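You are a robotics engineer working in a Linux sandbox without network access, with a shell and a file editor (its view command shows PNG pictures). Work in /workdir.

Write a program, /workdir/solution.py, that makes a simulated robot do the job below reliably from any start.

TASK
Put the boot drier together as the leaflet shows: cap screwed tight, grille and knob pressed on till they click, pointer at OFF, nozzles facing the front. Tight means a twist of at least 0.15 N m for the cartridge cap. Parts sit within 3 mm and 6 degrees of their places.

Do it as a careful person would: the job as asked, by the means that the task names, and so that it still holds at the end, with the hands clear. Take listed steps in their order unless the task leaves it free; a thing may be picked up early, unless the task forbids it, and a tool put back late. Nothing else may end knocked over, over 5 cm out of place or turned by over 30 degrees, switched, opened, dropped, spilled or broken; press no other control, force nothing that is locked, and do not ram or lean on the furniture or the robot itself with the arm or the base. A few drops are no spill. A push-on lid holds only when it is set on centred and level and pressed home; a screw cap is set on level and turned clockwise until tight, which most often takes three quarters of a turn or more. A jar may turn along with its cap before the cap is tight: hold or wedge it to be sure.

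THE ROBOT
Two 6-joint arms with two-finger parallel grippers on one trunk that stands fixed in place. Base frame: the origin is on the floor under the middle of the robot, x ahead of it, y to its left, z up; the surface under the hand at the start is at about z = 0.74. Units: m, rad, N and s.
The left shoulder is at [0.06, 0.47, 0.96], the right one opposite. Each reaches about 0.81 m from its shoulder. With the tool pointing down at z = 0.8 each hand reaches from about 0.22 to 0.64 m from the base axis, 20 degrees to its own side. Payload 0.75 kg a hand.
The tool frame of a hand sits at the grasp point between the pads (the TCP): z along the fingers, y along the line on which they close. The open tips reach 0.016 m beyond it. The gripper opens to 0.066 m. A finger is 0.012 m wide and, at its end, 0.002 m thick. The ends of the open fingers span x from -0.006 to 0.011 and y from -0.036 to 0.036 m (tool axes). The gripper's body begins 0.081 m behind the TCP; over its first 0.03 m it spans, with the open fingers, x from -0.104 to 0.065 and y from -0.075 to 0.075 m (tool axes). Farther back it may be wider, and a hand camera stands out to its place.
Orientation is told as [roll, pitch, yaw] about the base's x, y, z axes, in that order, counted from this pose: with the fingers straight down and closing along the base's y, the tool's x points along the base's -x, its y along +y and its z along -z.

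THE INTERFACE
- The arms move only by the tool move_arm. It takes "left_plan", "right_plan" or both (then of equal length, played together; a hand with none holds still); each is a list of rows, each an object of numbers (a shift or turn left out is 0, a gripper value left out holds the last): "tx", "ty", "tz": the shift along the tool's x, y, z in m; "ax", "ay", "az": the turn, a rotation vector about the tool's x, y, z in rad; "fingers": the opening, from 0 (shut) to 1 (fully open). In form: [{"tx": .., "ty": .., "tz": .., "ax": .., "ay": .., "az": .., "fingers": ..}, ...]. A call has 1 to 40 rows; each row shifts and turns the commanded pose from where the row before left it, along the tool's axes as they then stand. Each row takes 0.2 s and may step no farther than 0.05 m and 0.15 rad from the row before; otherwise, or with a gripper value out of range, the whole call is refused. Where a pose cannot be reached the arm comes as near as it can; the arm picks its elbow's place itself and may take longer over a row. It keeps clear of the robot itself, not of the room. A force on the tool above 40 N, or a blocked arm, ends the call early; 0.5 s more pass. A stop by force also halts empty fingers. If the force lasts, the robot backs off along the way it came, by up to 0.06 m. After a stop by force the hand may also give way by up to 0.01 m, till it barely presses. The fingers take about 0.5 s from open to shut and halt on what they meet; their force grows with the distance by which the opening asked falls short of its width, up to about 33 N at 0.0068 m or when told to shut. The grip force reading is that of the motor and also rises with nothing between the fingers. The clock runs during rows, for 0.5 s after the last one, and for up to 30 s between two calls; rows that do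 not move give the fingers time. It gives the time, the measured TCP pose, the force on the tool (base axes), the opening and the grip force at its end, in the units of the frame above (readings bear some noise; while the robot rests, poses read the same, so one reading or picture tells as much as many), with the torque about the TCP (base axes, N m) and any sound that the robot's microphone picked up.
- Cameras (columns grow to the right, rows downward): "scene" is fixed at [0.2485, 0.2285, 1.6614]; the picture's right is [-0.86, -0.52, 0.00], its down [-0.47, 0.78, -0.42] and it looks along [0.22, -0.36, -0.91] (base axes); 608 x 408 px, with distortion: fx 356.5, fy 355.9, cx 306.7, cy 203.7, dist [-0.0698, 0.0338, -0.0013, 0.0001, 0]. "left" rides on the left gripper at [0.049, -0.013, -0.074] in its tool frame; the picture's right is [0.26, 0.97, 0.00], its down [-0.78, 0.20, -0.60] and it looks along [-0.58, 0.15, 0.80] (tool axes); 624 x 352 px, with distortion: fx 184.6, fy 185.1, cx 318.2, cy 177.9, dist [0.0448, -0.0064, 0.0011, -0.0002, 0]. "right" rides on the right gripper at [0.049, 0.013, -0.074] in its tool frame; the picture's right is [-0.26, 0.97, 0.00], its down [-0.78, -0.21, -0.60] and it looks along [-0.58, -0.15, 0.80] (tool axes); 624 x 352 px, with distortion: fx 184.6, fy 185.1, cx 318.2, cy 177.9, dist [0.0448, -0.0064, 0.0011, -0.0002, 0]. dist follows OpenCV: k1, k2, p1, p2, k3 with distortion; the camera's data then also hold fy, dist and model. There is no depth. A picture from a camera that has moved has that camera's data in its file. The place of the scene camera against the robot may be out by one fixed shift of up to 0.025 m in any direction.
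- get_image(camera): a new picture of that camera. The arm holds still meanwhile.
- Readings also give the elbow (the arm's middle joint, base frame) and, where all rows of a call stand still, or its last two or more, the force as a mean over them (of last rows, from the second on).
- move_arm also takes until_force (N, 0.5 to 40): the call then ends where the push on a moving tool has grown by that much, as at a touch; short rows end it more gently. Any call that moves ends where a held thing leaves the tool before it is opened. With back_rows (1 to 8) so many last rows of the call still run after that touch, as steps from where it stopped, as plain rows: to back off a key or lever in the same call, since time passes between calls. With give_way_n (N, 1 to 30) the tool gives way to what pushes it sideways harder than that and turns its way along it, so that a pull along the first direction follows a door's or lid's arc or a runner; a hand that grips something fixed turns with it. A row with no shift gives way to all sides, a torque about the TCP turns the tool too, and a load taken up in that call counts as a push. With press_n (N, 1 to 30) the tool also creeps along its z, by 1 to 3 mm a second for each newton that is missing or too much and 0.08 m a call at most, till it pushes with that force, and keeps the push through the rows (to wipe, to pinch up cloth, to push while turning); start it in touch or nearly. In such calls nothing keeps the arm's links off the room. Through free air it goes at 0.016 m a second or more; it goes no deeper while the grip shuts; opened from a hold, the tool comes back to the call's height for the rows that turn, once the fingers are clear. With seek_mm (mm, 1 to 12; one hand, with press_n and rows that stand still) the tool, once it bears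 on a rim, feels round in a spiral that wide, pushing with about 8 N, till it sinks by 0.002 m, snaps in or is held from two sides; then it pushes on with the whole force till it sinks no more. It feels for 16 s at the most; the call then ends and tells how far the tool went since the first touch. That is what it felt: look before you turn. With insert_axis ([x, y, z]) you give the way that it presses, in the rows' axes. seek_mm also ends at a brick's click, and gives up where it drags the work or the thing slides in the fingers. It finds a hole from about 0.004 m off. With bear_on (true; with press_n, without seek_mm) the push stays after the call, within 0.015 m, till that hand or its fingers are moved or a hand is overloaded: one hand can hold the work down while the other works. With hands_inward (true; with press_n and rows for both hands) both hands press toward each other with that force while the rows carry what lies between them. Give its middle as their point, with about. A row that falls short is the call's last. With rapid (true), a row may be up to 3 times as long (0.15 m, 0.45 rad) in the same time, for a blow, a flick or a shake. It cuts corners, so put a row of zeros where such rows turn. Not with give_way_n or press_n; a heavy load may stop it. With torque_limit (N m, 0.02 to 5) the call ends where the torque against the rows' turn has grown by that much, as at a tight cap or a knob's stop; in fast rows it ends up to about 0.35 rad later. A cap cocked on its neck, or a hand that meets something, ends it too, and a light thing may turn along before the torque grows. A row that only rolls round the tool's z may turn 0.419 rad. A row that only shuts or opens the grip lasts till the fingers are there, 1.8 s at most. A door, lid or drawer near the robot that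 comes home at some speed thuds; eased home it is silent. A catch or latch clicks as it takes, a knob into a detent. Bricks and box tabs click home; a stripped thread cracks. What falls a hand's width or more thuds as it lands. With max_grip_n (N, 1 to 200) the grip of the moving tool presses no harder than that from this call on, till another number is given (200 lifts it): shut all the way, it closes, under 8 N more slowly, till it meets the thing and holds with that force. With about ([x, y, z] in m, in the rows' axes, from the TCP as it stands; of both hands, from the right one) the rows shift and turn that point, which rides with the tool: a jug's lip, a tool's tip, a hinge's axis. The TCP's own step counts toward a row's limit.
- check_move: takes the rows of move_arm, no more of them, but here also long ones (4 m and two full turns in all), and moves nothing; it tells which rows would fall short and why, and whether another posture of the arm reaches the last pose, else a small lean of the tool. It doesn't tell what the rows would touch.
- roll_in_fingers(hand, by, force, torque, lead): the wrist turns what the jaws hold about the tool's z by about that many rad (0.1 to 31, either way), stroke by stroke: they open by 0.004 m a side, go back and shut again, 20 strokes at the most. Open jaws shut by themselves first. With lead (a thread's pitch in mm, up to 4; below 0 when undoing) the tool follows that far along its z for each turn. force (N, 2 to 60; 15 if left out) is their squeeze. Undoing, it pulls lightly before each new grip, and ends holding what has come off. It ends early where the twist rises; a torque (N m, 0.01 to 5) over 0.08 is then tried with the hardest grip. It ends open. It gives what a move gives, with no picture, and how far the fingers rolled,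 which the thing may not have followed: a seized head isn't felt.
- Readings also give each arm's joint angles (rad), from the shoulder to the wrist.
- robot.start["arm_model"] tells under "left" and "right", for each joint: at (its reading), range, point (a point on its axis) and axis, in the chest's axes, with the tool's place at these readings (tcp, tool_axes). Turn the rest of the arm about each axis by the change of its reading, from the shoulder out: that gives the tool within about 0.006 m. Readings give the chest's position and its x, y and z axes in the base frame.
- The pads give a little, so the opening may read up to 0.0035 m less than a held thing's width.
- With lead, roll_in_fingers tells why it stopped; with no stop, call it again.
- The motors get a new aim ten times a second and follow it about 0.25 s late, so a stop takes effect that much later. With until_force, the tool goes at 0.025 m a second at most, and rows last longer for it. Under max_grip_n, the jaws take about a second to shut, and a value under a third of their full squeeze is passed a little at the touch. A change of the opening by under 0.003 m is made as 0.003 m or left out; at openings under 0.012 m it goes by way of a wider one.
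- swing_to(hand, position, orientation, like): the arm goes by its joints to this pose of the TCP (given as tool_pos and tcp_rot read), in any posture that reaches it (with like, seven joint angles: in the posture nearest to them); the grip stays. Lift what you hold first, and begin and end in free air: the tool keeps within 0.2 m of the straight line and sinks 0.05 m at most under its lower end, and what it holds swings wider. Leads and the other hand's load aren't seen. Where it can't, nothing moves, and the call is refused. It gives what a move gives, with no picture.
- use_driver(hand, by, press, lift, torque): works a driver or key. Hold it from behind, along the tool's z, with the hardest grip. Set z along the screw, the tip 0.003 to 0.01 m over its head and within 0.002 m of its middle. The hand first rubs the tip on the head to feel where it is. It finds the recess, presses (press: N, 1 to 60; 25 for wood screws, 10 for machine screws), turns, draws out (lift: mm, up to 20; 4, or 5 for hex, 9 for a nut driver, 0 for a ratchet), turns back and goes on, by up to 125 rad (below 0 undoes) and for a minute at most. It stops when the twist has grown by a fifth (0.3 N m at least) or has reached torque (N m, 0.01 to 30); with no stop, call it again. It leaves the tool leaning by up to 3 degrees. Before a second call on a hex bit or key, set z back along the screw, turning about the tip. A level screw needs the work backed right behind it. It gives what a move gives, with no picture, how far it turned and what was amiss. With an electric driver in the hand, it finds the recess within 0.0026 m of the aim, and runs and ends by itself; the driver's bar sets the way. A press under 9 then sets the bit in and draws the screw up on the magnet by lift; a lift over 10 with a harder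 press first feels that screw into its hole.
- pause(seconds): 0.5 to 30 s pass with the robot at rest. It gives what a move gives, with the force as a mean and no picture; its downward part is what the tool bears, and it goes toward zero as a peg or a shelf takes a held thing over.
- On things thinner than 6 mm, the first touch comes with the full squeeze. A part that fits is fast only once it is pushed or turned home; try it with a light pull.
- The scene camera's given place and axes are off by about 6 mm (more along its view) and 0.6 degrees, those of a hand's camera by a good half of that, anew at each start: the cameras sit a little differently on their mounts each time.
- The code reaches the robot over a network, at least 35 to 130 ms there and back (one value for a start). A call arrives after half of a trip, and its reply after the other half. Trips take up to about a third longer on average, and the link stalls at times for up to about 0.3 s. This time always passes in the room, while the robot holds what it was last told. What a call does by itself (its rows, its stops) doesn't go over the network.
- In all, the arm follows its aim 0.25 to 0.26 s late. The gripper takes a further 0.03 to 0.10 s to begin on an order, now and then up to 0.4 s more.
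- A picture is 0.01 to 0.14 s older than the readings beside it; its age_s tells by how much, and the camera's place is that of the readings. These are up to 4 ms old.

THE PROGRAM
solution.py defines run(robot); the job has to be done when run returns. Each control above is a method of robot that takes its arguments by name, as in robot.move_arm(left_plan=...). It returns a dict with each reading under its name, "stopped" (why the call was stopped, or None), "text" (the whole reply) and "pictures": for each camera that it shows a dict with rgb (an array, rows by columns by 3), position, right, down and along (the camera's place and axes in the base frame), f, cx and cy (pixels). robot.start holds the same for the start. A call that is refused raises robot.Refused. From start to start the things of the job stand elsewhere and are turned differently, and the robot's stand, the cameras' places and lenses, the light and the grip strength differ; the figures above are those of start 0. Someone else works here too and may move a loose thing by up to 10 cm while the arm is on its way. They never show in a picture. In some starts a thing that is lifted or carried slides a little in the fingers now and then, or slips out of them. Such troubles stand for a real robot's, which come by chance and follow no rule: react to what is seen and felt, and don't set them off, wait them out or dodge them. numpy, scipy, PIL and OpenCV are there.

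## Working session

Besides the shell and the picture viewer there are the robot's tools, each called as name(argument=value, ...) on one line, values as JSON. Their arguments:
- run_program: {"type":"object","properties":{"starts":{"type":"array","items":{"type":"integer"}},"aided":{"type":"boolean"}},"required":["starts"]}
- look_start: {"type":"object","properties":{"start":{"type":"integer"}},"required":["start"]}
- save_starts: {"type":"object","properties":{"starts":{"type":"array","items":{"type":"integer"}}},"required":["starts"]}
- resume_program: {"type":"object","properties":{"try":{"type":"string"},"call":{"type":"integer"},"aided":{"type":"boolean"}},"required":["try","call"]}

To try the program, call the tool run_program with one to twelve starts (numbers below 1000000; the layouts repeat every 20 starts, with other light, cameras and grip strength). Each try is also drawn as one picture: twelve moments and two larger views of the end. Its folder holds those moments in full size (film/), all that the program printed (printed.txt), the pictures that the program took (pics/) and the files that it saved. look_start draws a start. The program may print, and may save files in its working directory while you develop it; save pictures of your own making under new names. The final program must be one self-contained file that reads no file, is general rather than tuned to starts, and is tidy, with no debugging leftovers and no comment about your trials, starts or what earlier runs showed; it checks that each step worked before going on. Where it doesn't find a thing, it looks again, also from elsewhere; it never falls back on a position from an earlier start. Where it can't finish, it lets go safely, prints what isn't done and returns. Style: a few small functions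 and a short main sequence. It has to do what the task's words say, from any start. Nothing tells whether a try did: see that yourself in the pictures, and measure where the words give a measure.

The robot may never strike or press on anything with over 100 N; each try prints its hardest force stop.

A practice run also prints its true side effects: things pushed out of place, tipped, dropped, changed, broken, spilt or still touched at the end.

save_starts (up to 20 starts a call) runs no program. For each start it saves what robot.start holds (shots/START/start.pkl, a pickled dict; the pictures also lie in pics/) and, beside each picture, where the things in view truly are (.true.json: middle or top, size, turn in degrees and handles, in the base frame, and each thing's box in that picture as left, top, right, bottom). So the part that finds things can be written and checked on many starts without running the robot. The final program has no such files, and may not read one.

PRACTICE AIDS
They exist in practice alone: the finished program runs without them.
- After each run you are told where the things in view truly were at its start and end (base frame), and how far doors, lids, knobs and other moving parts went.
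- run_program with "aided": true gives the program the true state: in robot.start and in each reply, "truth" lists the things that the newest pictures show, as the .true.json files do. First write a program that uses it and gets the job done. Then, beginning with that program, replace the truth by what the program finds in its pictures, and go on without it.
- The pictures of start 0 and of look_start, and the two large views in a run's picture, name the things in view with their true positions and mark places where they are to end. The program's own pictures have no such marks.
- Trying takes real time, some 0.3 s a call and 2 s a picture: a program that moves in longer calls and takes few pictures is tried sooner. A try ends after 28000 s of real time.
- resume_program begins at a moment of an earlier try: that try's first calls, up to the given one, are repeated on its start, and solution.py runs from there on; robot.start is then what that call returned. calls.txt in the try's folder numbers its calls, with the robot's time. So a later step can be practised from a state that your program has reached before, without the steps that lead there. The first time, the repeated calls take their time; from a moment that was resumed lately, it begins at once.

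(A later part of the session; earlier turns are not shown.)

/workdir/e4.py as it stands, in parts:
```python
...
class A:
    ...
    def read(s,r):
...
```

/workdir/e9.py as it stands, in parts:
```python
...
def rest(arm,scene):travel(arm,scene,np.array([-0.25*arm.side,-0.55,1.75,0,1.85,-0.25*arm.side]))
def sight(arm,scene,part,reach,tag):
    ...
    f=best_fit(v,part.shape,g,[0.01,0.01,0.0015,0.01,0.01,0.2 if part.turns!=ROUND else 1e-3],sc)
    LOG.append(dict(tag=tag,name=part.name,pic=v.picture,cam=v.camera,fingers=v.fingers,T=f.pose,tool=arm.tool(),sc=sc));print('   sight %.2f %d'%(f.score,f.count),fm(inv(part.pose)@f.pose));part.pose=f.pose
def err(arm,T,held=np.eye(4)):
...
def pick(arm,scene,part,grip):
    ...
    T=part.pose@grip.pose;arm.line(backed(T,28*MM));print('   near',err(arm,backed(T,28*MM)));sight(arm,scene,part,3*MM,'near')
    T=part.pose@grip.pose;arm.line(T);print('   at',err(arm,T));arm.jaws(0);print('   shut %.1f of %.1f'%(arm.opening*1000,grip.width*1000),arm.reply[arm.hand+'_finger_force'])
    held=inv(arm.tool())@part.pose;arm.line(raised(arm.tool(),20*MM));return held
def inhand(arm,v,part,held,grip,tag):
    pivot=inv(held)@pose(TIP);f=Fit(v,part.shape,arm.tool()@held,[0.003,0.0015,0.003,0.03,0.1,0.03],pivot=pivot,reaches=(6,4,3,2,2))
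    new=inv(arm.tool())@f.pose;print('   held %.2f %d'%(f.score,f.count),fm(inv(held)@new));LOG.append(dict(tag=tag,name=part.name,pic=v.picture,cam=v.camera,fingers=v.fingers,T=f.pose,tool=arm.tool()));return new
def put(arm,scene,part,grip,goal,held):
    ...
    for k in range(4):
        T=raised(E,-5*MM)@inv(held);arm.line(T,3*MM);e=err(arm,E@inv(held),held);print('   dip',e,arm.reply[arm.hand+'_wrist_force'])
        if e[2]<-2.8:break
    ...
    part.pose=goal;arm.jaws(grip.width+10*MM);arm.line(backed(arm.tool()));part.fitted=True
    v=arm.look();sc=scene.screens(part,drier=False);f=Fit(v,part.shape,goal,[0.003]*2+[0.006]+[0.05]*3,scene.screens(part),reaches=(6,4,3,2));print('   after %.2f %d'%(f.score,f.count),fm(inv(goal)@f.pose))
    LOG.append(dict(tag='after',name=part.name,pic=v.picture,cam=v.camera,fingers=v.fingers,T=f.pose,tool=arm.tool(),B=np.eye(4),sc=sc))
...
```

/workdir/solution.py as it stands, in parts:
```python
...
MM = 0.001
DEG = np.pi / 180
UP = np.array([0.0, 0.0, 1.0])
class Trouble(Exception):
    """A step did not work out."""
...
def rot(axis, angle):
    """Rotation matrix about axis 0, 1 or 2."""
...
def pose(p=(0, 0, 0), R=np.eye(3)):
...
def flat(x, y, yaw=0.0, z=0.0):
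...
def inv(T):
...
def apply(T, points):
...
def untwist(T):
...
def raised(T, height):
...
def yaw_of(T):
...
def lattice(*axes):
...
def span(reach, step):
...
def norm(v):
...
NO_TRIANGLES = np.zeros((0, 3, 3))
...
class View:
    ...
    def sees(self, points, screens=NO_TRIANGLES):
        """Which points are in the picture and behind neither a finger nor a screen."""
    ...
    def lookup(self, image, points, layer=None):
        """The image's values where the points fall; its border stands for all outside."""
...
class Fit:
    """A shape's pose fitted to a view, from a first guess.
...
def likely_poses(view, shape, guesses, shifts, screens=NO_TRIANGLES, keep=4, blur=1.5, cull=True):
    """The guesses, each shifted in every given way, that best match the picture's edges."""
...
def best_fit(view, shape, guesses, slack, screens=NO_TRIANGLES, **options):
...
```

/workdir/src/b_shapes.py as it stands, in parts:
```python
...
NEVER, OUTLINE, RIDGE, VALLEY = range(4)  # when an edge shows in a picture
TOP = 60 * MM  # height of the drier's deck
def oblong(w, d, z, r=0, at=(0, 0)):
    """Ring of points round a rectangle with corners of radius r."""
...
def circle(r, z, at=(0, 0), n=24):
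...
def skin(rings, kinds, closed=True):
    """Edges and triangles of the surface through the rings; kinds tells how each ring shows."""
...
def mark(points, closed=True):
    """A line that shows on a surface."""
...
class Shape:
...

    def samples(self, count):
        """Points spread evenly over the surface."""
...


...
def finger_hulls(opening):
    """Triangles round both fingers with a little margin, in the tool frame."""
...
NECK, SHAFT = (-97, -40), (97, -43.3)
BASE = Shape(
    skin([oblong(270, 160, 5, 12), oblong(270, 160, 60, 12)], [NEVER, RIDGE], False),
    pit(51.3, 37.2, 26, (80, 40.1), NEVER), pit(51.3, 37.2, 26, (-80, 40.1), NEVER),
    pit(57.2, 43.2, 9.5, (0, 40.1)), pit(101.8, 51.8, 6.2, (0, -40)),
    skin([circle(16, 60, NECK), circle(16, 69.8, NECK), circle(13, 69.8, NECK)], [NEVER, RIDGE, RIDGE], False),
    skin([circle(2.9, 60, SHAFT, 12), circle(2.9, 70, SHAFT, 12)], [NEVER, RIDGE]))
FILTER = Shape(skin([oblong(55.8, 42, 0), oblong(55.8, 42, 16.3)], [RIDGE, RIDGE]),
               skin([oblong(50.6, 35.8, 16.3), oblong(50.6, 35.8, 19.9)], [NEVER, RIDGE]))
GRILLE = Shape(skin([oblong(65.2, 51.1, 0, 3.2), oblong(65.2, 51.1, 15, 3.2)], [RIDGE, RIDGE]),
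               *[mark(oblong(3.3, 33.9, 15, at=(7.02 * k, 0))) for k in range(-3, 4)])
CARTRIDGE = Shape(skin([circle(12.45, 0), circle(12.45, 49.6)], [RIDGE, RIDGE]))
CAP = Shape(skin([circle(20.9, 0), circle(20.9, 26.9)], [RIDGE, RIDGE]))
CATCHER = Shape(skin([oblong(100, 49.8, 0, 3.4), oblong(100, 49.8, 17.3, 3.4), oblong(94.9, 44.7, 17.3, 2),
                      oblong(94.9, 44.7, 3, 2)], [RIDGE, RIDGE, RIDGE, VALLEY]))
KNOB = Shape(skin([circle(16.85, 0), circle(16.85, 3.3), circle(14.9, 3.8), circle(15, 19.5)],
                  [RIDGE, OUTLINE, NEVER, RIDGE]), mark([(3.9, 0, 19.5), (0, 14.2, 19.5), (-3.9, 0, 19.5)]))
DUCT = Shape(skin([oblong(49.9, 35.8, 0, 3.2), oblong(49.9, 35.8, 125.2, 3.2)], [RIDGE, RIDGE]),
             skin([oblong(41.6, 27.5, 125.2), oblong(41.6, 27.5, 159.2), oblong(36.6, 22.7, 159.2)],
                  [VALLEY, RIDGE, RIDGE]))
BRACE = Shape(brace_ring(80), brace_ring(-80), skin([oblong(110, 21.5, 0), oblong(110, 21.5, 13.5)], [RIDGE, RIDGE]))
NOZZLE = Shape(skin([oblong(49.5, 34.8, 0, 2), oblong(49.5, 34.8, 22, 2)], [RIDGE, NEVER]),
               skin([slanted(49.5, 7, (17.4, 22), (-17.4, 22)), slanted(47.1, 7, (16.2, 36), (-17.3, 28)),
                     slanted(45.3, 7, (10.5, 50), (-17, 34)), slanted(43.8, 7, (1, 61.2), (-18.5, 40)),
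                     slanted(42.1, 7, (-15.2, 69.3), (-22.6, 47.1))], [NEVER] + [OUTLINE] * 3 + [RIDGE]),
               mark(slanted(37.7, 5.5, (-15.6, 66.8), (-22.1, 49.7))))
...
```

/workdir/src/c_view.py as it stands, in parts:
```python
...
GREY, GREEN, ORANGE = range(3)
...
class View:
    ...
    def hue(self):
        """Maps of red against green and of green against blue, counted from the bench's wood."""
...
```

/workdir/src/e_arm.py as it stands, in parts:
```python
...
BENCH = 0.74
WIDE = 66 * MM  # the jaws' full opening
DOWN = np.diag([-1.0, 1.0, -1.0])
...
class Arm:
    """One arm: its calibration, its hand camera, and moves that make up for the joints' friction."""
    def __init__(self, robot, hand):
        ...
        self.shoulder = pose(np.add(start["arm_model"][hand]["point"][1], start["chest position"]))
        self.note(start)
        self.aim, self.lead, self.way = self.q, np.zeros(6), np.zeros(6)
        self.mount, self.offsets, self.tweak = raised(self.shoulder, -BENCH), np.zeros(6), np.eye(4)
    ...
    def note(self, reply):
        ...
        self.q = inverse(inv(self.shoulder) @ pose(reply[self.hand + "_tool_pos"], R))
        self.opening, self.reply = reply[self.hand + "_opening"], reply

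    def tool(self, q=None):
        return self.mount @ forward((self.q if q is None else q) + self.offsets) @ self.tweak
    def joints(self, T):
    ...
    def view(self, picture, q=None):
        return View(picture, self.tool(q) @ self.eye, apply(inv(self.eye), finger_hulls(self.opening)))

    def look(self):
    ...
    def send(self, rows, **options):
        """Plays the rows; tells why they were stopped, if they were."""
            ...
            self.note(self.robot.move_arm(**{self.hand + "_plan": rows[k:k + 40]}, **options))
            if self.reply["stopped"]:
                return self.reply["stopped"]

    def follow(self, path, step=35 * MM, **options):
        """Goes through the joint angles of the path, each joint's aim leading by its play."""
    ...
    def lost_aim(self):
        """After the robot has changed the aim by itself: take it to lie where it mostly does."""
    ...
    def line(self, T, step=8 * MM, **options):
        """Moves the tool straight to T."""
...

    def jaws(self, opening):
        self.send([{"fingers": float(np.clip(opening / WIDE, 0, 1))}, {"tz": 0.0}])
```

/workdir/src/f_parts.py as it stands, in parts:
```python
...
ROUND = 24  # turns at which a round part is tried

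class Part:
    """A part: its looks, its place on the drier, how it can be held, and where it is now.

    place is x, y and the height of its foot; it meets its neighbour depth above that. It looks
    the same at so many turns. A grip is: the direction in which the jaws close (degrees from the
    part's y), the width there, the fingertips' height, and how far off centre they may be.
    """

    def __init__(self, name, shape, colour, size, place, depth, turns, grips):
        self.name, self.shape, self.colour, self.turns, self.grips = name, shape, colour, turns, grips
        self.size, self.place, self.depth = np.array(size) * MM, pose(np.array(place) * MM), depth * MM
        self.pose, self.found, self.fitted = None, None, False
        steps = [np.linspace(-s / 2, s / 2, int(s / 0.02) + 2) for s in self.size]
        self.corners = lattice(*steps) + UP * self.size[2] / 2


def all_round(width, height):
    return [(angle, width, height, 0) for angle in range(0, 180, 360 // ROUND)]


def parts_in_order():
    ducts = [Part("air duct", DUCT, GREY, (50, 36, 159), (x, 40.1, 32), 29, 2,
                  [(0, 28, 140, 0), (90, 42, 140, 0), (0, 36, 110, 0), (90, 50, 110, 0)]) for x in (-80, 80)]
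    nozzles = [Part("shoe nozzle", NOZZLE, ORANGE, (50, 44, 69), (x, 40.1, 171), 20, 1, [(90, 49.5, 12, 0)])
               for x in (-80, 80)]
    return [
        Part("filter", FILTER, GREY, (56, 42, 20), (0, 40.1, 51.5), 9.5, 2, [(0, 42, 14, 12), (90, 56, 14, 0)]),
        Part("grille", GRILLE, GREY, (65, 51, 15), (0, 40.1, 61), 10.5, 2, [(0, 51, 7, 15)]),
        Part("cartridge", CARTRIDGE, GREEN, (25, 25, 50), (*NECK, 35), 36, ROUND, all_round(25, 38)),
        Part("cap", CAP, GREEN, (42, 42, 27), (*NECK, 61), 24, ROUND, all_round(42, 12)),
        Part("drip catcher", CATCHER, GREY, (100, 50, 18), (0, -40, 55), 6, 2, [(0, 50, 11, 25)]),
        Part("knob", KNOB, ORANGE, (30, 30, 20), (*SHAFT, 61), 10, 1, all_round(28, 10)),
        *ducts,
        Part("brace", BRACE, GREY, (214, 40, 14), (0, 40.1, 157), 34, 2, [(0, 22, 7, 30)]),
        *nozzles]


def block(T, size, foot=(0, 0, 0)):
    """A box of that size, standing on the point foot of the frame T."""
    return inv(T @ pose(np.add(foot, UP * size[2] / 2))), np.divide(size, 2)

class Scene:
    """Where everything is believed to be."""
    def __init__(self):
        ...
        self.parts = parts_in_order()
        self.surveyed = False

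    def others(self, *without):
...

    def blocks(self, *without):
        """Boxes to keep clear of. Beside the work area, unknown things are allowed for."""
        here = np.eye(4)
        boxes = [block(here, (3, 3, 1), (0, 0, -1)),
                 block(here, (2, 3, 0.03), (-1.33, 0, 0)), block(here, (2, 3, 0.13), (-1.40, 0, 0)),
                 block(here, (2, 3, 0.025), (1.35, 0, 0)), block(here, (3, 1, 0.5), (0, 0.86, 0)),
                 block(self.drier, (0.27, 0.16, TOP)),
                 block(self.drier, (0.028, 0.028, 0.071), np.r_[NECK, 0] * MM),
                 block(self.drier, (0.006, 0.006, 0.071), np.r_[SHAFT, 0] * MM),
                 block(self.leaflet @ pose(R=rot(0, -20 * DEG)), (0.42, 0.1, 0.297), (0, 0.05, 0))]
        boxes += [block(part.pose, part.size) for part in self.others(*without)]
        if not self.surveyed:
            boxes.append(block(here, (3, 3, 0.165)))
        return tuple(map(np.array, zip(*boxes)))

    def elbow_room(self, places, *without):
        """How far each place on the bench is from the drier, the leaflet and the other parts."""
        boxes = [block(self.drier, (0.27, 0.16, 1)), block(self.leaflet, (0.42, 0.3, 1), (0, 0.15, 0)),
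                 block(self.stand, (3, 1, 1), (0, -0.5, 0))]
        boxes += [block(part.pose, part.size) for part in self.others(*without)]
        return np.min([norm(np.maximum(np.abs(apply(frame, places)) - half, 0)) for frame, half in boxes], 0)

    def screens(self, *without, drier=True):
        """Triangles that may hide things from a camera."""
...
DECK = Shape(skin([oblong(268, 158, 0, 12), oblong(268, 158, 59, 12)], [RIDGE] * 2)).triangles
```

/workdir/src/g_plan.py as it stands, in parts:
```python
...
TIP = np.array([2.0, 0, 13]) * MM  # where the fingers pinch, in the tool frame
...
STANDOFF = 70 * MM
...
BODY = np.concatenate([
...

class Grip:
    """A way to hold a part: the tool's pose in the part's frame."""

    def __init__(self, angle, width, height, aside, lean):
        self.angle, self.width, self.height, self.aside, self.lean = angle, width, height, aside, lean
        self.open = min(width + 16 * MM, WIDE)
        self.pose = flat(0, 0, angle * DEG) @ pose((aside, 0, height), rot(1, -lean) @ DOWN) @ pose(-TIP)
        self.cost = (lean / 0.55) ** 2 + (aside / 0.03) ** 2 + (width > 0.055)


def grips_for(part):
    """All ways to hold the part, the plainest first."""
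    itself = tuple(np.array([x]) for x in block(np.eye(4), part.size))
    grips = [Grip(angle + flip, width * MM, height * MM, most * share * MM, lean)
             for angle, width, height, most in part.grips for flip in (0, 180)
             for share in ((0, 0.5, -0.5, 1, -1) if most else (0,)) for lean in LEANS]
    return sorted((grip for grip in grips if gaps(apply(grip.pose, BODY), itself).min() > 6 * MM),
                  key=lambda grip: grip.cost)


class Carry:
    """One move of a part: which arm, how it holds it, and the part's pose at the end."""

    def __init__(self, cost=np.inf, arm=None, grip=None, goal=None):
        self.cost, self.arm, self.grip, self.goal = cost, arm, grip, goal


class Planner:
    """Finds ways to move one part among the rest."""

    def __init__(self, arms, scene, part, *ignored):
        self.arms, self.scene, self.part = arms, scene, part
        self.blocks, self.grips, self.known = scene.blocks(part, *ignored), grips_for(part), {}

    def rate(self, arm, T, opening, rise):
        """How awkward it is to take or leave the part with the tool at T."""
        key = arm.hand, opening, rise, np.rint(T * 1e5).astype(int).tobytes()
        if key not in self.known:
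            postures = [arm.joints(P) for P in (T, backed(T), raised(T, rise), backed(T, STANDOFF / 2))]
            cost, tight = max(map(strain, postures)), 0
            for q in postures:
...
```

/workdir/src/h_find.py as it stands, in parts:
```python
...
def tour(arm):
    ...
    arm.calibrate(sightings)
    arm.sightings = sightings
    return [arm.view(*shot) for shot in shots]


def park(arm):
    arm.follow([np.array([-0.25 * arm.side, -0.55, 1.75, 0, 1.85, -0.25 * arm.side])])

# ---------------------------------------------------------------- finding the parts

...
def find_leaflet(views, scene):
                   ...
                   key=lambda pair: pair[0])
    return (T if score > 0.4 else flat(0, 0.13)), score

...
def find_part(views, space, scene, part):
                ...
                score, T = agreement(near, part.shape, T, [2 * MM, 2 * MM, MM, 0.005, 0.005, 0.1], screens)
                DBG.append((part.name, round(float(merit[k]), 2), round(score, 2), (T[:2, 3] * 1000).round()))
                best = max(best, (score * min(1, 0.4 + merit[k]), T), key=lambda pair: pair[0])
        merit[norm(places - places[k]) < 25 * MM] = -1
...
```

```bash
cd /workdir && python3 - <<'EOF'
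s=open('src/b_shapes.py').read()
a=s.index('KNOB = ');b=s.index('DUCT = ')
s=s[:a]+'''KNOB = Shape(skin([circle(r, z, n=36) for r, z in ((16.85, 0), (16.85, 3.3), (14.7, 3.8), (15, 19.2))],
                  [RIDGE, OUTLINE, NEVER, RIDGE]), mark([(3.9, -0.3, 21), (0, 14.8, 21), (-3.9, -0.3, 21)]),
             skin([oblong(2.2, 1.6, z, at=(0, 15.5)) for z in (3.5, 19.6)], [NEVER, RIDGE]))
'''+s[b:]
s=s.replace('''    def samples(self''','''    def piece(self, T):
        """The shape at T, as a piece of a larger one."""
        turn = T[:3, :3].T
        edges = zip(apply(T, self.a), apply(T, self.b), self.face_a @ turn, self.face_b @ turn, self.kind)
        return list(edges), list(apply(T, self.triangles))

    def samples(self''')
open('src/b_shapes.py','w').write(s)

s=open('src/e_arm.py').read()
s=s.replace('''        self.note(start)
''','''        self.part, self.held, self.heard, self.wood = None, None, "", np.zeros(2)
        self.note(start)
''')
s=s.replace('''        self.opening, self.reply = reply[self.hand + "_opening"], reply
''','''        self.opening, self.reply = reply[self.hand + "_opening"], reply
        self.heard += str(reply.get("heard", ""))
''')
s=s.replace("apply(inv(self.eye), finger_hulls(self.opening)))","apply(inv(self.eye), finger_hulls(self.opening)), self.wood)")
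s=s.replace('''            if self.reply["stopped"]:
                return self.reply["stopped"]
''','''            if self.reply["stopped"] or "out of reach" in self.reply["text"]:
                return self.reply["stopped"] or "out of reach"
''')
s=s.replace('''    def jaws(self''','''    def miss(self, T, point=np.zeros(3)):
        """How far a point that rides with the tool is from where it would be with the tool at T."""
        return apply(self.tool(), point) - apply(T, point)

    def settle(self, T, back, within, point=np.zeros(3)):
        """Comes to T; while it misses by more than within (sideways, up), it comes again from back."""
        stopped = self.line(T, 5 * MM)
        for _ in range(4):
            miss = self.miss(T, point)
            LOG('    settle', miss * 1000)  #D
            if stopped or norm(miss[:2]) < within[0] and abs(miss[2]) < within[1]:
                break
            stopped = self.follow([self.joints(back), self.joints(T)], 6 * MM)
        return stopped

    def push(self, force, rows=3, **options):
        """Lets the robot press straight down with that force."""
        self.send([{"tz": 0.0}] * rows, press_n=force, insert_axis=(-self.tool()[2, :3]).tolist(), **options)
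        self.lost_aim()

    def jaws(self''')
open('src/e_arm.py','w').write(s)

s=open('src/f_parts.py').read()
a=s.index('class Part:');b=s.index('def block(')
s=s[:a]+'''class Part:
    """A part: its looks, its place on the drier, how it can be held, and where it is now.

    place is x, y and the height of its foot; it meets its neighbour depth above that. It looks
    the same at so many turns. A grip is: the direction in which the jaws close (degrees from the
    part's y), the width there, the fingertips' height, how far they may be to the side, and how
    far off the part's middle they close.
    """

    def __init__(self, name, shape, colour, size, place, depth, turns, grips, fastening=None):
        self.name, self.shape, self.colour, self.turns, self.grips = name, shape, colour, turns, grips
        self.size, self.place, self.depth = np.array(size) * MM, pose(np.array(place) * MM), depth * MM
        self.fastening, self.pose, self.lost_at, self.fitted, self.failed = fastening, None, None, False, []
        steps = [np.linspace(-s / 2, s / 2, int(s / 0.02) + 2) for s in self.size]
        self.corners = lattice(*steps) + UP * self.size[2] / 2

    def lose(self):
        self.pose, self.lost_at, self.fitted = None, self.pose[:3, 3], False


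def all_round(width, height):
    return [(angle, width, height, 0, 0) for angle in range(0, 180, 360 // ROUND)]


def parts_in_order():
    ducts = [Part("air duct", DUCT, GREY, (50, 36, 159), (x, 40.1, 34), 26, 2,
                  [(0, 27.5, 140, 0, 0), (90, 41.6, 140, 0, 0), (0, 36, 110, 0, 0), (90, 50, 110, 0, 0)])
             for x in (-80, 80)]
    nozzles = [Part("shoe nozzle", NOZZLE, ORANGE, (50, 44, 69), (x, 40.1, 172), 21, 1, [(90, 49.5, 12, 0, 0)])
               for x in (-80, 80)]
    return [
        Part("filter", FILTER, GREY, (56, 42, 20), (0, 40.1, 50.5), 9.5, 2, [(0, 42, 14, 12, 0), (90, 56, 14, 10, 0)]),
        Part("grille", GRILLE, GREY, (65, 51, 15), (0, 40.1, 60), 10.5, 2, [(0, 51, 8, 15, 0)], "click"),
        Part("cartridge", CARTRIDGE, GREEN, (25, 25, 50), (*NECK, 30), 40, ROUND, all_round(25, 44)),
        Part("cap", CAP, GREEN, (42, 42, 27), (*NECK, 60.5), 9.5, ROUND, all_round(42, 17), "screw"),
        Part("drip catcher", CATCHER, GREY, (100, 50, 18), (0, -40, 53.5), 6.5, 2, [(0, 50, 13, 25, 0)]),
        Part("knob", KNOB, ORANGE, (32, 32, 20), (*SHAFT, 61), 9, 1, all_round(30, 10), "click"),
        *ducts,
        Part("brace", BRACE, GREY, (214, 40, 14), (0, 40.1, 159), 34, 2,
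             [(0, 21.5, 7, 30, 0), (90, 5, 7, 0, 104.4), (90, 5, 7, 0, -104.4)]),
        *nozzles]


'''+s[b:]
a=s.index('    def blocks(self');b=s.index('    def elbow_room')
s=s[:a]+'''    def blocks(self, *without):
        """Boxes to keep clear of. Beside the work area, unknown things are allowed for."""
        here, leaning = np.eye(4), pose(R=rot(0, -20 * DEG))
        boxes = [block(here, (3, 3, 1), (0, 0, -1)), block(self.stand, (3, 1, 0.07), (0, -0.5, 0)),
                 block(here, (2, 3, 0.03), (-1.33, 0, 0)), block(here, (2, 3, 0.13), (-1.40, 0, 0)),
                 block(here, (2, 3, 0.025), (1.35, 0, 0)), block(here, (3, 1, 0.5), (0, 0.86, 0)),
                 block(flat(0.72, 0.25) @ leaning, (1, 0.1, 0.305), (0, 0.05, 0)),
                 block(self.leaflet @ leaning, (0.42, 0.1, 0.305), (0, 0.05, 0)),
                 block(self.drier, (0.27, 0.16, TOP)),
                 block(self.drier, (0.028, 0.028, 0.07), np.r_[NECK, 0] * MM),
                 block(self.drier, (0.006, 0.006, 0.07), np.r_[SHAFT, 0] * MM)]
        boxes += [block(part.pose, part.size) for part in self.others(*without)]
        for part in self.parts:
            if part.lost_at is not None:
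                boxes.append(block(flat(*part.lost_at[:2]), part.size + [0.22, 0.22, 0]))
        return tuple(map(np.array, zip(*boxes)))

    def assembly(self):
        """The shape of the drier with all that is on it so far."""
        return Shape(BASE.piece(np.eye(4)), *[part.shape.piece(part.place) for part in self.parts if part.fitted])

'''+s[b:]
s=s.replace("        self.surveyed = False\n","")
open('src/f_parts.py','w').write(s)

s=open('src/g_plan.py').read()
a=s.index('class Grip:')
s=s[:a]+'''class Grip:
    """A way to hold a part: the tool's pose in the part's frame."""

    def __init__(self, angle, width, height, aside, ahead, lean):
        self.width, self.lean, self.open = width, lean, min(width + 16 * MM, WIDE)
        self.pinch = flat(0, 0, angle * DEG) @ pose((aside, ahead, height))
        self.pose = self.pinch @ pose(R=rot(1, -lean) @ DOWN) @ pose(-TIP)
        self.cost = (lean / 0.55) ** 2 + (aside / 0.03) ** 2 + (width > 0.055) + 2 * (ahead != 0)
        LOG and setattr(self, 'desc', 'angle %d w %.0f h %.0f aside %.0f ahead %.0f lean %.0f' % (angle, width / MM, height / MM, aside / MM, ahead / MM, lean / DEG))  #D


def grips_for(part):
    """All ways to hold the part, the plainest first."""
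    itself = tuple(np.array([x]) for x in block(np.eye(4), part.size))
    grips = [Grip(angle + flip, width * MM, height * MM, most * share * MM, ahead * MM, lean)
             for angle, width, height, most, ahead in part.grips for flip in (0, 180)
             for share in ((0, 0.5, -0.5, 1, -1) if most else (0,)) for lean in LEANS]
    return sorted((grip for grip in grips if gaps(apply(grip.pose, BODY), itself).min() > 6 * MM),
                  key=lambda grip: grip.cost)


class Carry:
    """One move of a part: which arm, how it holds it, and the part's pose at the end."""

    def __init__(self, cost=np.inf, part=None, arm=None, grip=None, goal=None):
        self.cost, self.part, self.arm, self.grip, self.goal = cost, part, arm, grip, goal


class Planner:
    """Finds ways to move one part among the rest."""

    def __init__(self, arms, scene, part, *ignored):
        self.arms, self.scene, self.part = arms, scene, part
        self.blocks, self.grips, self.known = scene.blocks(part, *ignored), grips_for(part), {}

    def rate(self, arm, T, opening, rise):
        """How awkward it is to take or leave the part with the tool at T."""
        key = arm.hand, opening, rise, np.rint(T * 1e5).astype(int).tobytes()
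        if key not in self.known:
            postures = [arm.joints(P) for P in (T, backed(T), raised(T, rise), backed(T, STANDOFF / 2))]
            cost, tight = max(map(strain, postures)), 0
            for q in postures:
                if cost < np.inf:
                    body, fingers = room(arm, q, self.blocks, opening)
                    cost = cost if body > 5 * MM and fingers > -1 * MM else np.inf
                    tight = max(tight, 1 - body / 0.03, 0.7 - fingers / 0.008 if rise < 0.03 else 0)
            self.known[key] = cost + 2 * tight ** 2
        return self.known[key]

    def taking(self, arm, grip, start):
        T = start @ grip.pose
        failures = sum(hand == arm.hand and np.abs(T - tried).max() < 0.1 for hand, tried in self.part.failed)
        return self.rate(arm, T, grip.open, 20 * MM) + failures

    def leaving(self, arm, grip, goal):
        """The cost of the best of the turns at which the part looks the same, and its pose."""
        if grip.lean and self.part.fastening == "screw" and goal[2, 3] > TOP / 2:
            return np.inf, goal
        turns = [goal @ flat(0, 0, 2 * np.pi * k / self.part.turns) for k in range(self.part.turns)]
        return min(((self.rate(arm, T @ grip.pose, grip.width + 8 * MM, self.part.depth + 25 * MM), T)
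                    for T in turns), key=lambda pair: pair[0])

    def passable(self, arm, grip, start, goal):
        ends = (raised(start, 20 * MM), raised(goal, self.part.depth + 25 * MM))
        return route(arm, *(arm.joints(T @ grip.pose) for T in ends), self.blocks,
                     grip.width, apply(inv(grip.pose), self.part.corners))

    def direct(self, start, goal, most=np.inf, choices=None):
        """The best single carry from start to goal that costs less than most."""
        best = Carry(most)
        for grip, arm in choices or itertools.product(self.grips, self.arms):
            cost = grip.cost + (self.taking(arm, grip, start) if grip.cost < best.cost else 0)
            if cost < best.cost:
                more, T = self.leaving(arm, grip, goal)
                if cost + more < best.cost and self.passable(arm, grip, start, T):
                    best = Carry(cost + more, self.part, arm, grip, T)
        return best if best.arm else Carry()

    def free_poses(self):
        """Poses of the part on free places of the bench, the roomiest first."""
        points = lattice(span(0.28, 0.02), span(0.2, 0.02), [0.0])
        free = np.minimum(self.scene.elbow_room(points, self.part), -apply(inv(self.scene.leaflet), points)[:, 1])
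        for _ in range(12):
            spot = points[free.argmax()]
            free[norm(points - spot) < 0.05] = 0
            for yaw in np.arange(0, 360 / self.part.turns, 22.5) * DEG:
                if gaps(apply(flat(*spot[:2], yaw, 0.02), self.part.corners), self.blocks).min() > 12 * MM:
                    yield flat(*spot[:2], yaw)

    def best_few(self, rate):
        rated = [(grip.cost + rate(arm, grip), k, arm) for k, grip in enumerate(self.grips) for arm in self.arms]
        return [(self.grips[k], arm) for cost, k, arm in sorted(rated, key=lambda r: r[0])[:16] if cost < np.inf]

    def stopover(self, goal, most=np.inf, away=np.full(3, 9.0)):
        """The first of two carries to the goal by way of a free place, if both cost less than most."""
        start, best = self.part.pose, Carry(most)
        firsts = self.best_few(lambda arm, grip: self.taking(arm, grip, start))
        seconds = self.best_few(lambda arm, grip: self.leaving(arm, grip, goal)[0])
        for T in self.free_poses() if firsts and seconds else []:
            second = self.direct(T, goal, best.cost, seconds) if norm(T[:3, 3] - away) > 0.17 else Carry()
            first = self.direct(start, T, best.cost - second.cost, firsts) if second.arm else Carry()
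            if first.arm:
                best = Carry(first.cost + second.cost, self.part, first.arm, first.grip, first.goal)
        return best if best.arm else Carry()


def next_carry(arms, scene, parts):
    """The best next move for one of these like parts: to its place, to a better start, or making room."""
    def cheapest(carries):
        return min(carries, key=lambda carry: carry.cost, default=Carry())

    places = [scene.drier @ part.place for part in parts]
    planners = [Planner(arms, scene, part) for part in parts]
    best = cheapest(planner.direct(planner.part.pose, place) for planner in planners for place in places)
    for planner, place in itertools.product(planners, places):
        if best.cost > 2.5:
            best = cheapest([best, planner.stopover(place, best.cost - 0.5)])
    for part, place in zip(parts, places):
        loose = [other for other in scene.others(part) if not other.fitted]
        for other in sorted(loose, key=lambda other: norm(other.pose[:2, 3] - part.pose[:2, 3]))[:3]:
            if best.cost > 5:
                planner = Planner(arms, scene, part, other)
                eased = cheapest([planner.direct(part.pose, place)])
                eased = eased if eased.arm else planner.stopover(place)
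                if eased.cost < best.cost - 2:
                    aside = Planner(arms, scene, other).stopover(scene.drier @ other.place, away=part.pose[:3, 3])
                    aside.cost = max(aside.cost / 2, eased.cost)
                    best = cheapest([best, aside])
    if not best.arm:
        raise Trouble("there is no way to get the " + parts[0].name + " to its place")
    return best
'''
open('src/g_plan.py','w').write(s)

s=open('src/h_find.py').read()
s=s.replace("    arm.sightings = sightings\n    return","""    bench = lattice(span(0.3, 0.01), span(0.15, 0.01), [0])
    views = [arm.view(*shot) for shot in shots]
    arm.wood = np.median(np.concatenate([view.lookup(view.hue(), bench[view.sees(bench, DECK)]) for view in views]), 0)
    return""")
a=s.index('def park');b=s.index('# ---------------------------------------------------------------- finding the parts')
s=s[:a]+s[b:]
s=s.replace("    return (T if score > 0.4 else flat(0, 0.13)), score","    LOG('leaflet %.2f' % score, T[:2, 3] * 1000)  #D\n    return T if score > 0.36 else flat(0, 0.13)")
s=s.replace("                DBG.append((part.name, round(float(merit[k]), 2), round(score, 2), (T[:2, 3] * 1000).round()))\n","                score *= min(1, 0.4 + merit[k]) * (1 if abs(T[0, 3]) < 0.34 else 0.7)\n")
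s=s.replace("best = max(best, (score * min(1, 0.4 + merit[k]), T), key","best = max(best, (score, T), key")
s+='''

def find_missing(views, scene):
    """Looks in the views for all parts whose place is not known, the large ones first."""
    space = colour_space(views, scene)
    for part in sorted(scene.parts, key=lambda part: -part.size.prod()):
        if part.pose is None:
            score, T = find_part(views, space, scene, part)
            LOG('  find', part.name, '%.2f' % score, T is not None and np.r_[T[:3, 3] * 1000, yaw_of(T) / DEG])  #D
            if score > 0.47:
                part.pose, part.lost_at = T, None
'''
open('src/h_find.py','w').write(s)
EOF
cat > src/i_job.py <<'EOF'

# ---------------------------------------------------------------- getting about and looking

def travel(arm, scene, q):
    """Takes the hand, and what it holds, to the posture q by a clear way."""
    load = apply(arm.held, arm.part.corners) if arm.part else NO_POINTS
    path = route(arm, arm.q, q, scene.blocks(arm.part), arm.opening, load)
    insist(arm, arm.follow(path) if path else "there is no clear way")


def insist(arm, stopped):
    """Makes sure that a move went through and that the hand still holds its part."""
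    if arm.part and arm.opening < max(arm.width - 5 * MM, 1.5 * MM):
        part, arm.part = arm.part, None
        part.pose = arm.tool() @ arm.held
        part.lose()
        raise Trouble("the " + part.name + " is not in the fingers")
    if stopped:
        raise Trouble("the " + arm.hand + " hand stopped: " + stopped)


def resting(arm):
    return np.array([-0.25 * arm.side, -0.55, 1.75, 0, 1.85, -0.25 * arm.side])


def make_way(arms, scene, busy=None):
    for arm in arms:
        if arm is not busy and np.abs(arm.q - resting(arm)).max() > 0.15:
            travel(arm, scene, resting(arm))


def look_at(arms, scene, point, yaw):
    """A view of a point of the bench from about that direction; None if no hand gets there."""
    blocks = scene.blocks()
    for height, turn, lean, arm in itertools.product((0.17, 0.22, 0.28), (0, 30, -30), (0, 15, -15),
                                                     sorted(arms, key=lambda arm: arm.side * point[0])):
        q = arm.joints(facing(*point[:2], yaw + turn, lean, height))
        if strain(q) < 1 and min(room(arm, q, blocks, WIDE)) > 25 * MM and route(arm, arm.q, q, blocks, arm.opening):
            make_way(arms, scene, arm)
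            travel(arm, scene, q)
            return arm.look()


def search(arms, scene, views):
    """Looks for the parts whose place is not known: where they were last, then all over the bench."""
    last = [(part.lost_at, yaw) for part in scene.parts if part.lost_at is not None for yaw in (0, 80, -80)]
    everywhere = [(point, yaw) for yaw in (0, 80) for point in lattice(span(0.24, 0.16), (-0.11, 0.11))]
    for k, (point, yaw) in enumerate(last + everywhere):
        if all(part.pose is not None for part in scene.parts):
            return
        view = look_at(arms, scene, point, yaw)
        views = views[-13:] + [view] * bool(view)
        if len(views) > 1:
            find_missing(views, scene)


def survey(arms, scene):
    """Calibrates both arms and finds the leaflet and the parts."""
    views = []
    for arm in arms:
        arm.follow([resting(arm)])
    for arm in arms:
        views += tour(arm)
        arm.follow([resting(arm)])
    front = np.mean([apply(arm.mount @ inv(arm.shoulder), [0.165, 0, BENCH]) for arm in arms], 0)
    scene.stand = flat(*front[:2], np.arctan2(*(arms[1].mount - arms[0].mount)[1::-1, 3]))
    scene.leaflet = find_leaflet(views, scene)
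    find_missing(views, scene)
    search(arms, scene, views)


def sight_part(view, scene, part, reach):
    """Corrects the part's pose by a close view; it is lost if the view doesn't show it there."""
    screens, turns = scene.screens(part), span(8 * DEG if part.turns < ROUND else 0, 4 * DEG)
    guesses = likely_poses([view], part.shape, [flat(*part.pose[:2, 3], turn) @ pose(part.pose[:3, 3] * UP, part.pose[:3, :3])
                                                for turn in turns], lattice(span(reach, MM), span(reach, MM), [0]), screens, blur=1.2)
    fit = best_fit(view, part.shape, guesses, [0.01, 0.01, MM, 0.005, 0.005, 0.2 if len(turns) > 1 else 1e-3], screens)
    LOG('   sight %.2f %d' % (fit.score, fit.count), fm(inv(part.pose) @ fit.pose), pic=(view, part, fit.pose, 'sight'))  #D
    if fit.count > 25:
        if fit.score < 0.45:
            part.lose()
            raise Trouble("the " + part.name + " is no longer where it was")
        part.pose = fit.pose


def sight_load(view, arm, grip):
    """Corrects where the part sits in the fingers."""
    shape, T = arm.part.shape, arm.tool() @ arm.held
    spin = 0.15 if arm.part.shape is KNOB else 0.02
    fit = Fit(view, shape, T, [1.5 * MM, 2 * MM, MM, 0.015, 0.015, spin], pivot=grip.pinch, reaches=(6, 4, 3, 2, 2))
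    tipped = [T @ grip.pinch @ pose(R=rot(1, angle)) @ inv(grip.pinch) for angle in span(20 * DEG, 5 * DEG)]
    slides = lattice(span(12 * MM, 1.5 * MM), [0], span(12 * MM, 1.5 * MM)) @ (T @ grip.pinch)[:3, :3].T
    slid = best_fit(view, shape, likely_poses([view], shape, tipped, slides), [4 * MM, MM, 4 * MM, 0.02, 0.1, spin],
                    pivot=grip.pinch)
    LOG('   held %.2f %d' % (fit.score, fit.count), fm(inv(T @ grip.pinch) @ fit.pose @ grip.pinch), 'slid %.2f %d' % (slid.score, slid.count), fm(inv(T @ grip.pinch) @ slid.pose @ grip.pinch), pic=(view, arm.part, fit.pose, 'held'))  #D
    arm.held = inv(arm.tool()) @ (slid if slid.score > fit.score + 0.06 else fit).pose


def sight_drier(view, scene, about, screens):
    """The drier's pose by a close view, most exact about the point given in its frame."""
    shape, screens = scene.assembly(), np.concatenate([screens, scene.screens(fitted=False)])
    fit = Fit(view, shape, scene.drier, [2 * MM] * 3 + [0.008] * 3, screens, pivot=pose(about))
    LOG('   drier %.2f %d' % (fit.score, fit.count), fm(inv(scene.drier @ pose(about)) @ fit.pose @ pose(about)))  #D
    if fit.score < 0.5 and fit.count > 60:
        guesses = [scene.drier @ flat(0, 0, yaw) for yaw in span(12 * DEG, 2 * DEG)]
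        likely = likely_poses([view], shape, guesses, lattice(span(0.1, 3 * MM), span(0.1, 3 * MM), [0]), screens)
        moved = best_fit(view, shape, likely, [0.01, 0.01, 2 * MM, 0.008, 0.008, 0.1], screens, pivot=pose(about))
        LOG('   drier moved? %.2f %d' % (moved.score, moved.count), fm(inv(scene.drier) @ moved.pose))  #D
        if moved.score > fit.score + 0.15:
            fit = moved
            scene.move_drier(flat(*fit.pose[:2, 3], yaw_of(fit.pose)))
    return fit.pose


# ---------------------------------------------------------------- handling a part

def take(arm, scene, part, grip):
    """Closes in on the part in short steps, looking before each, then grips and lifts it."""
    arm.jaws(grip.open)
    travel(arm, scene, arm.joints(backed(part.pose @ grip.pose)))
    for gap, reach in ((52, 12), (34, 4), (16, 4), (0, 4)):
        sight_part(arm.look(), scene, part, reach * MM)
        T = backed(part.pose @ grip.pose, gap * MM)
        insist(arm, arm.line(T) if gap else arm.settle(T, backed(T, 10 * MM), (3 * MM, 2 * MM), TIP))
        LOG('   at', gap, arm.miss(T) * 1000)  #D
    if norm(arm.miss(T, TIP)) > 6 * MM:
        raise Trouble("the hand doesn't get to the " + part.name)
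    arm.jaws(0)
    LOG('   shut %.1f of %.1f' % (arm.opening / MM, grip.width / MM))  #D
    if not -4.5 * MM < arm.opening - grip.width < 3 * MM:
        arm.jaws(grip.open)
        part.lose()
        raise Trouble("the fingers missed the " + part.name)
    pinch = apply(inv(part.pose @ grip.pinch), apply(arm.tool(), TIP))
    centred = pose((part.pose @ grip.pinch)[:3, 1] * pinch[1]) @ part.pose
    arm.part, arm.held, arm.width = part, inv(arm.tool()) @ centred, grip.width
    insist(arm, arm.line(raised(arm.tool(), 20 * MM + part.depth * (part.pose[2, 3] > TOP / 4))))


def let_go(arm):
    """Opens the fingers a little and draws them back."""
    part, arm.part = arm.part, None
    part.pose = arm.tool() @ arm.held
    arm.jaws(arm.width + 12 * MM)
    arm.line(backed(arm.tool()))


def set_down(arm, scene, grip, goal):
    """Stands the part on the bench."""
    part = arm.part
    travel(arm, scene, arm.joints(raised(goal, 25 * MM) @ inv(arm.held)))
    sight_load(arm.look(), arm, grip)
    T = goal @ inv(arm.held)
    insist(arm, arm.settle(raised(T, 6 * MM), raised(T, 16 * MM), (4 * MM, 3 * MM)))
    lower(arm, T)
    let_go(arm)
    part.pose = flat(*part.pose[:2, 3], yaw_of(part.pose))
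    sight_part(arm.look(), scene, part, 12 * MM)


def height(arm, seat):
    """How far the part's foot is above where it would be with the tool at seat."""
    return arm.miss(seat, arm.held[:3, 3])[2]


def lower(arm, seat, beyond=1.5 * MM):
    """Lowers the part till it is down or bears on something."""
    for _ in range(2):
        before = height(arm, seat)
        if before > 0.8 * MM:
            arm.line(raised(seat, -beyond), 4 * MM)
            insist(arm, None)
            LOG('   lower %.1f' % (height(arm, seat) / MM), arm.reply[arm.hand + '_wrist_force'])  #D


def insert(arm, scene, grip, place):
    """Brings the part over its place and feels it in; gives the tool's pose with the part home."""
    part = arm.part
    clear = part.depth + (12 * MM if part.fastening == "screw" else 0)
    travel(arm, scene, arm.joints(raised(scene.drier @ place, clear + 25 * MM) @ inv(arm.held)))
    for attempt in range(5):
        view = arm.look()
        sight_load(view, arm, grip)
        load = apply(arm.tool() @ arm.held, part.shape.triangles)
        seat = sight_drier(view, scene, place[:3, 3] + UP * part.depth, load) @ place @ inv(arm.held)
        above = raised(seat, clear + 11 * MM)
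        if attempt:
            insist(arm, arm.settle(raised(seat, part.depth + 2.5 * MM), raised(seat, part.depth + 11 * MM),
                                   (0.8 * MM, 2.5 * MM), arm.held[:3, 3]))
            arm.line(raised(seat, part.depth - 6 * MM), 3 * MM)
            LOG('   dip', arm.miss(raised(seat, part.depth), arm.held[:3, 3]) * 1000, arm.reply[arm.hand + '_wrist_force'])  #D
            if height(arm, seat) > part.depth - 2.5 * MM:
                arm.push(8, seek_mm=4)
                LOG('   seek', arm.miss(raised(seat, part.depth), arm.held[:3, 3]) * 1000)  #D
            insist(arm, None)
            if height(arm, seat) < part.depth - 2.5 * MM:
                if not part.fastening:
                    lower(arm, seat)
                if part.fastening or height(arm, seat) < 4 * MM:
                    return seat
        insist(arm, arm.line(above))
    raise Trouble("the " + part.name + " doesn't go in")


def click_home(arm, seat):
    """Presses the part down till it clicks."""
    for force in (18, 30):
        if not clicked(arm):
            arm.push(force, 8)
            LOG('   press', force, '%.1f' % (height(arm, seat) / MM), arm.reply[arm.hand + '_wrist_force'], arm.heard)  #D


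def clicked(arm):
    return "snap" in arm.heard or "click" in arm.heard


def screw_tight(arm, seat):
    """Turns the cap clockwise till the twist tells that it is tight."""
    for _ in range(4):
        arm.note(arm.robot.roll_in_fingers(hand=arm.hand, by=8.0, force=25, torque=0.3, lead=3))
        arm.lost_aim()
        LOG('   roll', arm.miss(seat, arm.held[:3, 3]) * 1000, arm.reply.get('fingers rolled'))  #D
        if "twist" in str(arm.reply["stopped"]) + arm.reply["text"]:
            return True
    return False


def misplaced(view, scene, part):
    """How far a part on the drier is from its place: shifts and turns about the place's axes."""
    own = apply(scene.drier @ part.place, part.shape.triangles)
    home = sight_drier(view, scene, part.place[:3, 3] + UP * part.depth, own) @ part.place
    screens = scene.screens(part)
    guesses = likely_poses([view], part.shape, [home], lattice(*[span(6 * MM, 1.5 * MM)] * 2, span(part.depth + 2 * MM, 2 * MM)), screens)
    fit = Fit(view, part.shape, home, [MM] * 3 + [0.015, 0.015, 0.1], screens)
    other = best_fit(view, part.shape, guesses + [home], [4 * MM] * 3 + [0.1] * 3, screens, reaches=(6, 4, 3, 2, 2))
    LOG('   after %.2f %d' % (fit.score, fit.count), fm(inv(home) @ fit.pose), 'other %.2f %d' % (other.score, other.count), fm(inv(home) @ other.pose), pic=(view, part, fit.pose, 'after'))  #D


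def fit_part(arm, scene, grip, goal):
    """Puts the held part in its place, fastens it, and checks it."""
    part, arm.heard = arm.part, ""
    seat = insert(arm, scene, grip, inv(scene.drier) @ goal)
    if part.fastening == "click":
        click_home(arm, seat)
    if part.fastening == "screw":
        screw_tight(arm, seat)
    let_go(arm)
    part.pose = scene.drier @ part.place
    misplaced(arm.look(), scene, part)
    part.fitted = True


def recover(arms, scene):
    """After trouble: puts down what is held, lifts the hands clear, and looks for what is lost."""
    for arm in arms:
        if arm.part:
            let_go(arm)
        if arm.tool()[2, 3] < 0.25:
            arm.line(backed(arm.tool(), 50 * MM))
    search(arms, scene, [])


def assemble(arms, scene, name):
    """Fits the parts of that name."""
    for _ in range(10):
        parts = [part for part in scene.parts if part.name == name and not part.fitted]
        if not parts:
            return
        if any(part.pose is None for part in parts):
            raise Trouble("the " + name + " is not to be found")
        carry = next_carry(arms, scene, parts)
        LOG(carry.part.name, carry.arm.hand, carry.grip.desc, 'cost %.1f' % carry.cost, 'to', np.r_[carry.goal[:3, 3] * 1000, yaw_of(carry.goal) / DEG], 'call', CALLS[0])  #D
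        try:
            make_way(arms, scene, carry.arm)
            carry.part.failed.append((carry.arm.hand, carry.part.pose @ carry.grip.pose))
            take(carry.arm, scene, carry.part, carry.grip)
            if carry.goal[2, 3] < TOP / 4:
                set_down(carry.arm, scene, carry.grip, carry.goal)
            else:
                twin = min(parts, key=lambda part: norm(apply(scene.drier, part.place[:3, 3]) - carry.goal[:3, 3]))
                carry.part.place, twin.place = twin.place, carry.part.place
                fit_part(carry.arm, scene, carry.grip, carry.goal)
        except Trouble as trouble:
            print("Trying again:", trouble)
            recover(arms, scene)
    raise Trouble("the " + name + " could not be fitted")


def run(robot):
    robot = Spy(robot)  #D
    arms, scene = [Arm(robot, hand) for hand in ("left", "right")], Scene()
    try:
        survey(arms, scene)
        for name in dict.fromkeys(part.name for part in scene.parts):
            assemble(arms, scene, name)
    except Trouble as trouble:
        print("Stopped:", trouble)
    finally:  #D
        DUMP(arms, scene)  #D
    make_way(arms, scene)
    undone = [part.name for part in scene.parts if not part.fitted]
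    print("Not done: " + ", ".join(undone) if undone else "The boot drier is put together.")
EOF
python3 - <<'EOF'
s=open('/workdir/src/f_parts.py').read()
a=s.index('    def screens(self');b=s.index('DECK = ')
s=s[:a]+'''    def screens(self, *without, fitted=True):
        """Triangles that may hide things from a camera; with or without the drier and what is on it."""
        return np.concatenate([apply(self.drier, DECK) if fitted else NO_TRIANGLES] + [
            apply(part.pose, part.shape.triangles) for part in self.others(*without) if fitted or not part.fitted])

    def move_drier(self, T):
        self.drier = T
        for part in self.parts:
            part.pose = T @ part.place if part.fitted else part.pose


'''+s[b:]
open('/workdir/src/f_parts.py','w').write(s)
s=open('/workdir/src/i_job.py').read()
s=s.replace("    shape, screens = scene.assembly(), np.concatenate([screens, scene.screens(fitted=False)])\n","    shape, screens = scene.assembly(), np.concatenate([screens, scene.screens(part, fitted=False)])\n")
s=s.replace("def sight_drier(view, scene, about, screens):\n    \"\"\"The drier's pose by a close view, most exact about the point given in its frame.\"\"\"\n","def sight_drier(view, scene, part, T):\n    \"\"\"The drier's pose by a close view, most exact at the place of the part, which is now at T.\"\"\"\n    about, screens = part.place[:3, 3] + UP * part.depth, apply(T, part.shape.triangles)\n")
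s=s.replace("""        load = apply(arm.tool() @ arm.held, part.shape.triangles)
        seat = sight_drier(view, scene, place[:3, 3] + UP * part.depth, load)""","        seat = sight_drier(view, scene, part, arm.tool() @ arm.held)")
s=s.replace("""    own = apply(scene.drier @ part.place, part.shape.triangles)
    home = sight_drier(view, scene, part.place[:3, 3] + UP * part.depth, own)""","    home = sight_drier(view, scene, part, scene.drier @ part.place)")
open('/workdir/src/i_job.py','w').write(s)
s=open('/workdir/src/e_arm.py').read()
s=s.replace('self.part, self.held, self.heard, self.wood = None, None, "", np.zeros(2)','self.part, self.held, self.width, self.heard, self.wood = None, None, 0.0, "", np.zeros(2)')
open('/workdir/src/e_arm.py','w').write(s)
EOF
cat > dbg.py <<'EOF'
import pickle,time
CALLS=[0];PICS=[];TEXT=[];TRUE={};T0=time.time()
np.set_printoptions(precision=1,suppress=True,linewidth=170)
def fm(T):x=untwist(T);return np.r_[x[:3]*1000,x[3:]/DEG].round(1)
def LOG(*a,pic=None):
    if pic:
        v,p,T,tag=pic;PICS.append(dict(tag=tag,name=p.name,pic=v.picture,cam=v.camera,fingers=v.fingers,T=T,call=CALLS[0]));a+=('#%d'%(len(PICS)-1),)
    TEXT.append('%3d '%CALLS[0]+' '.join(map(str,a)))
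def DUMP(arms,scene):
    open('log.txt','w').write('\n'.join(TEXT)+'\n')
    st=[{k:v for k,v in a.__dict__.items() if k in('mount','offsets','tweak','eye','wood','hand','shoulder')} for a in arms]
    pickle.dump(PICS,open('log.pkl','wb'));pickle.dump((st,scene.drier,scene.leaflet,scene.stand,START),open('state.pkl','wb'))
    print('calls',CALLS[0],'real %.0f s'%(time.time()-T0))
START=[]
_print=print
def print(*a):_print(*a);TEXT.append('%3d >>> '%CALLS[0]+' '.join(map(str,a)))
class Spy:
    def __init__(s,r):s.r=r;s.start=r.start;s.Refused=r.Refused
    def __getattr__(s,n):
        def f(**kw):
            r=getattr(s.r,n)(**kw);CALLS[0]+=1
            if n!='get_image':
                x=[l for l in r['text'].split('\n') if 'out of reach' in l or not l.startswith(('t:','left','right','chest','stops so far'))]
                if x:LOG('      [%s]'%n,' / '.join(x)[:300])
            return r
        return f
EOF
cat > dev.py <<'EOF'
import pickle,time,sys,glob,json,os,re
MODS=['a_geo','b_shapes','c_view','d_kin','e_arm','f_parts','g_plan','h_find','i_job']
def load(g,n=99):
    g['LOG']=lambda *a,**k:None
    for m in MODS[:n]:
        if os.path.exists(f'/workdir/src/{m}.py'): exec(compile(open(f'/workdir/src/{m}.py').read(),f'/workdir/src/{m}.py','exec'),g)
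    g['np'].set_printoptions(precision=4,suppress=True,linewidth=170)
def build(n,extra):
    s=''.join(open(f'/workdir/src/{m}.py').read().rstrip('\n')+'\n\n' for m in MODS[:n])
    if not extra:s=''.join(l for l in s.splitlines(True) if not l.rstrip().endswith('#D')).rstrip('\n')+'\n'
    for e in extra: s+='\n'+open('/workdir/'+e).read()
    open('/workdir/solution.py','w').write(s)
if __name__=='__main__': build(int(sys.argv[1]),sys.argv[2:])
EOF
python3 dev.py 9 dbg.py && python3 -c "import solution"
```

```text
(no output)
```

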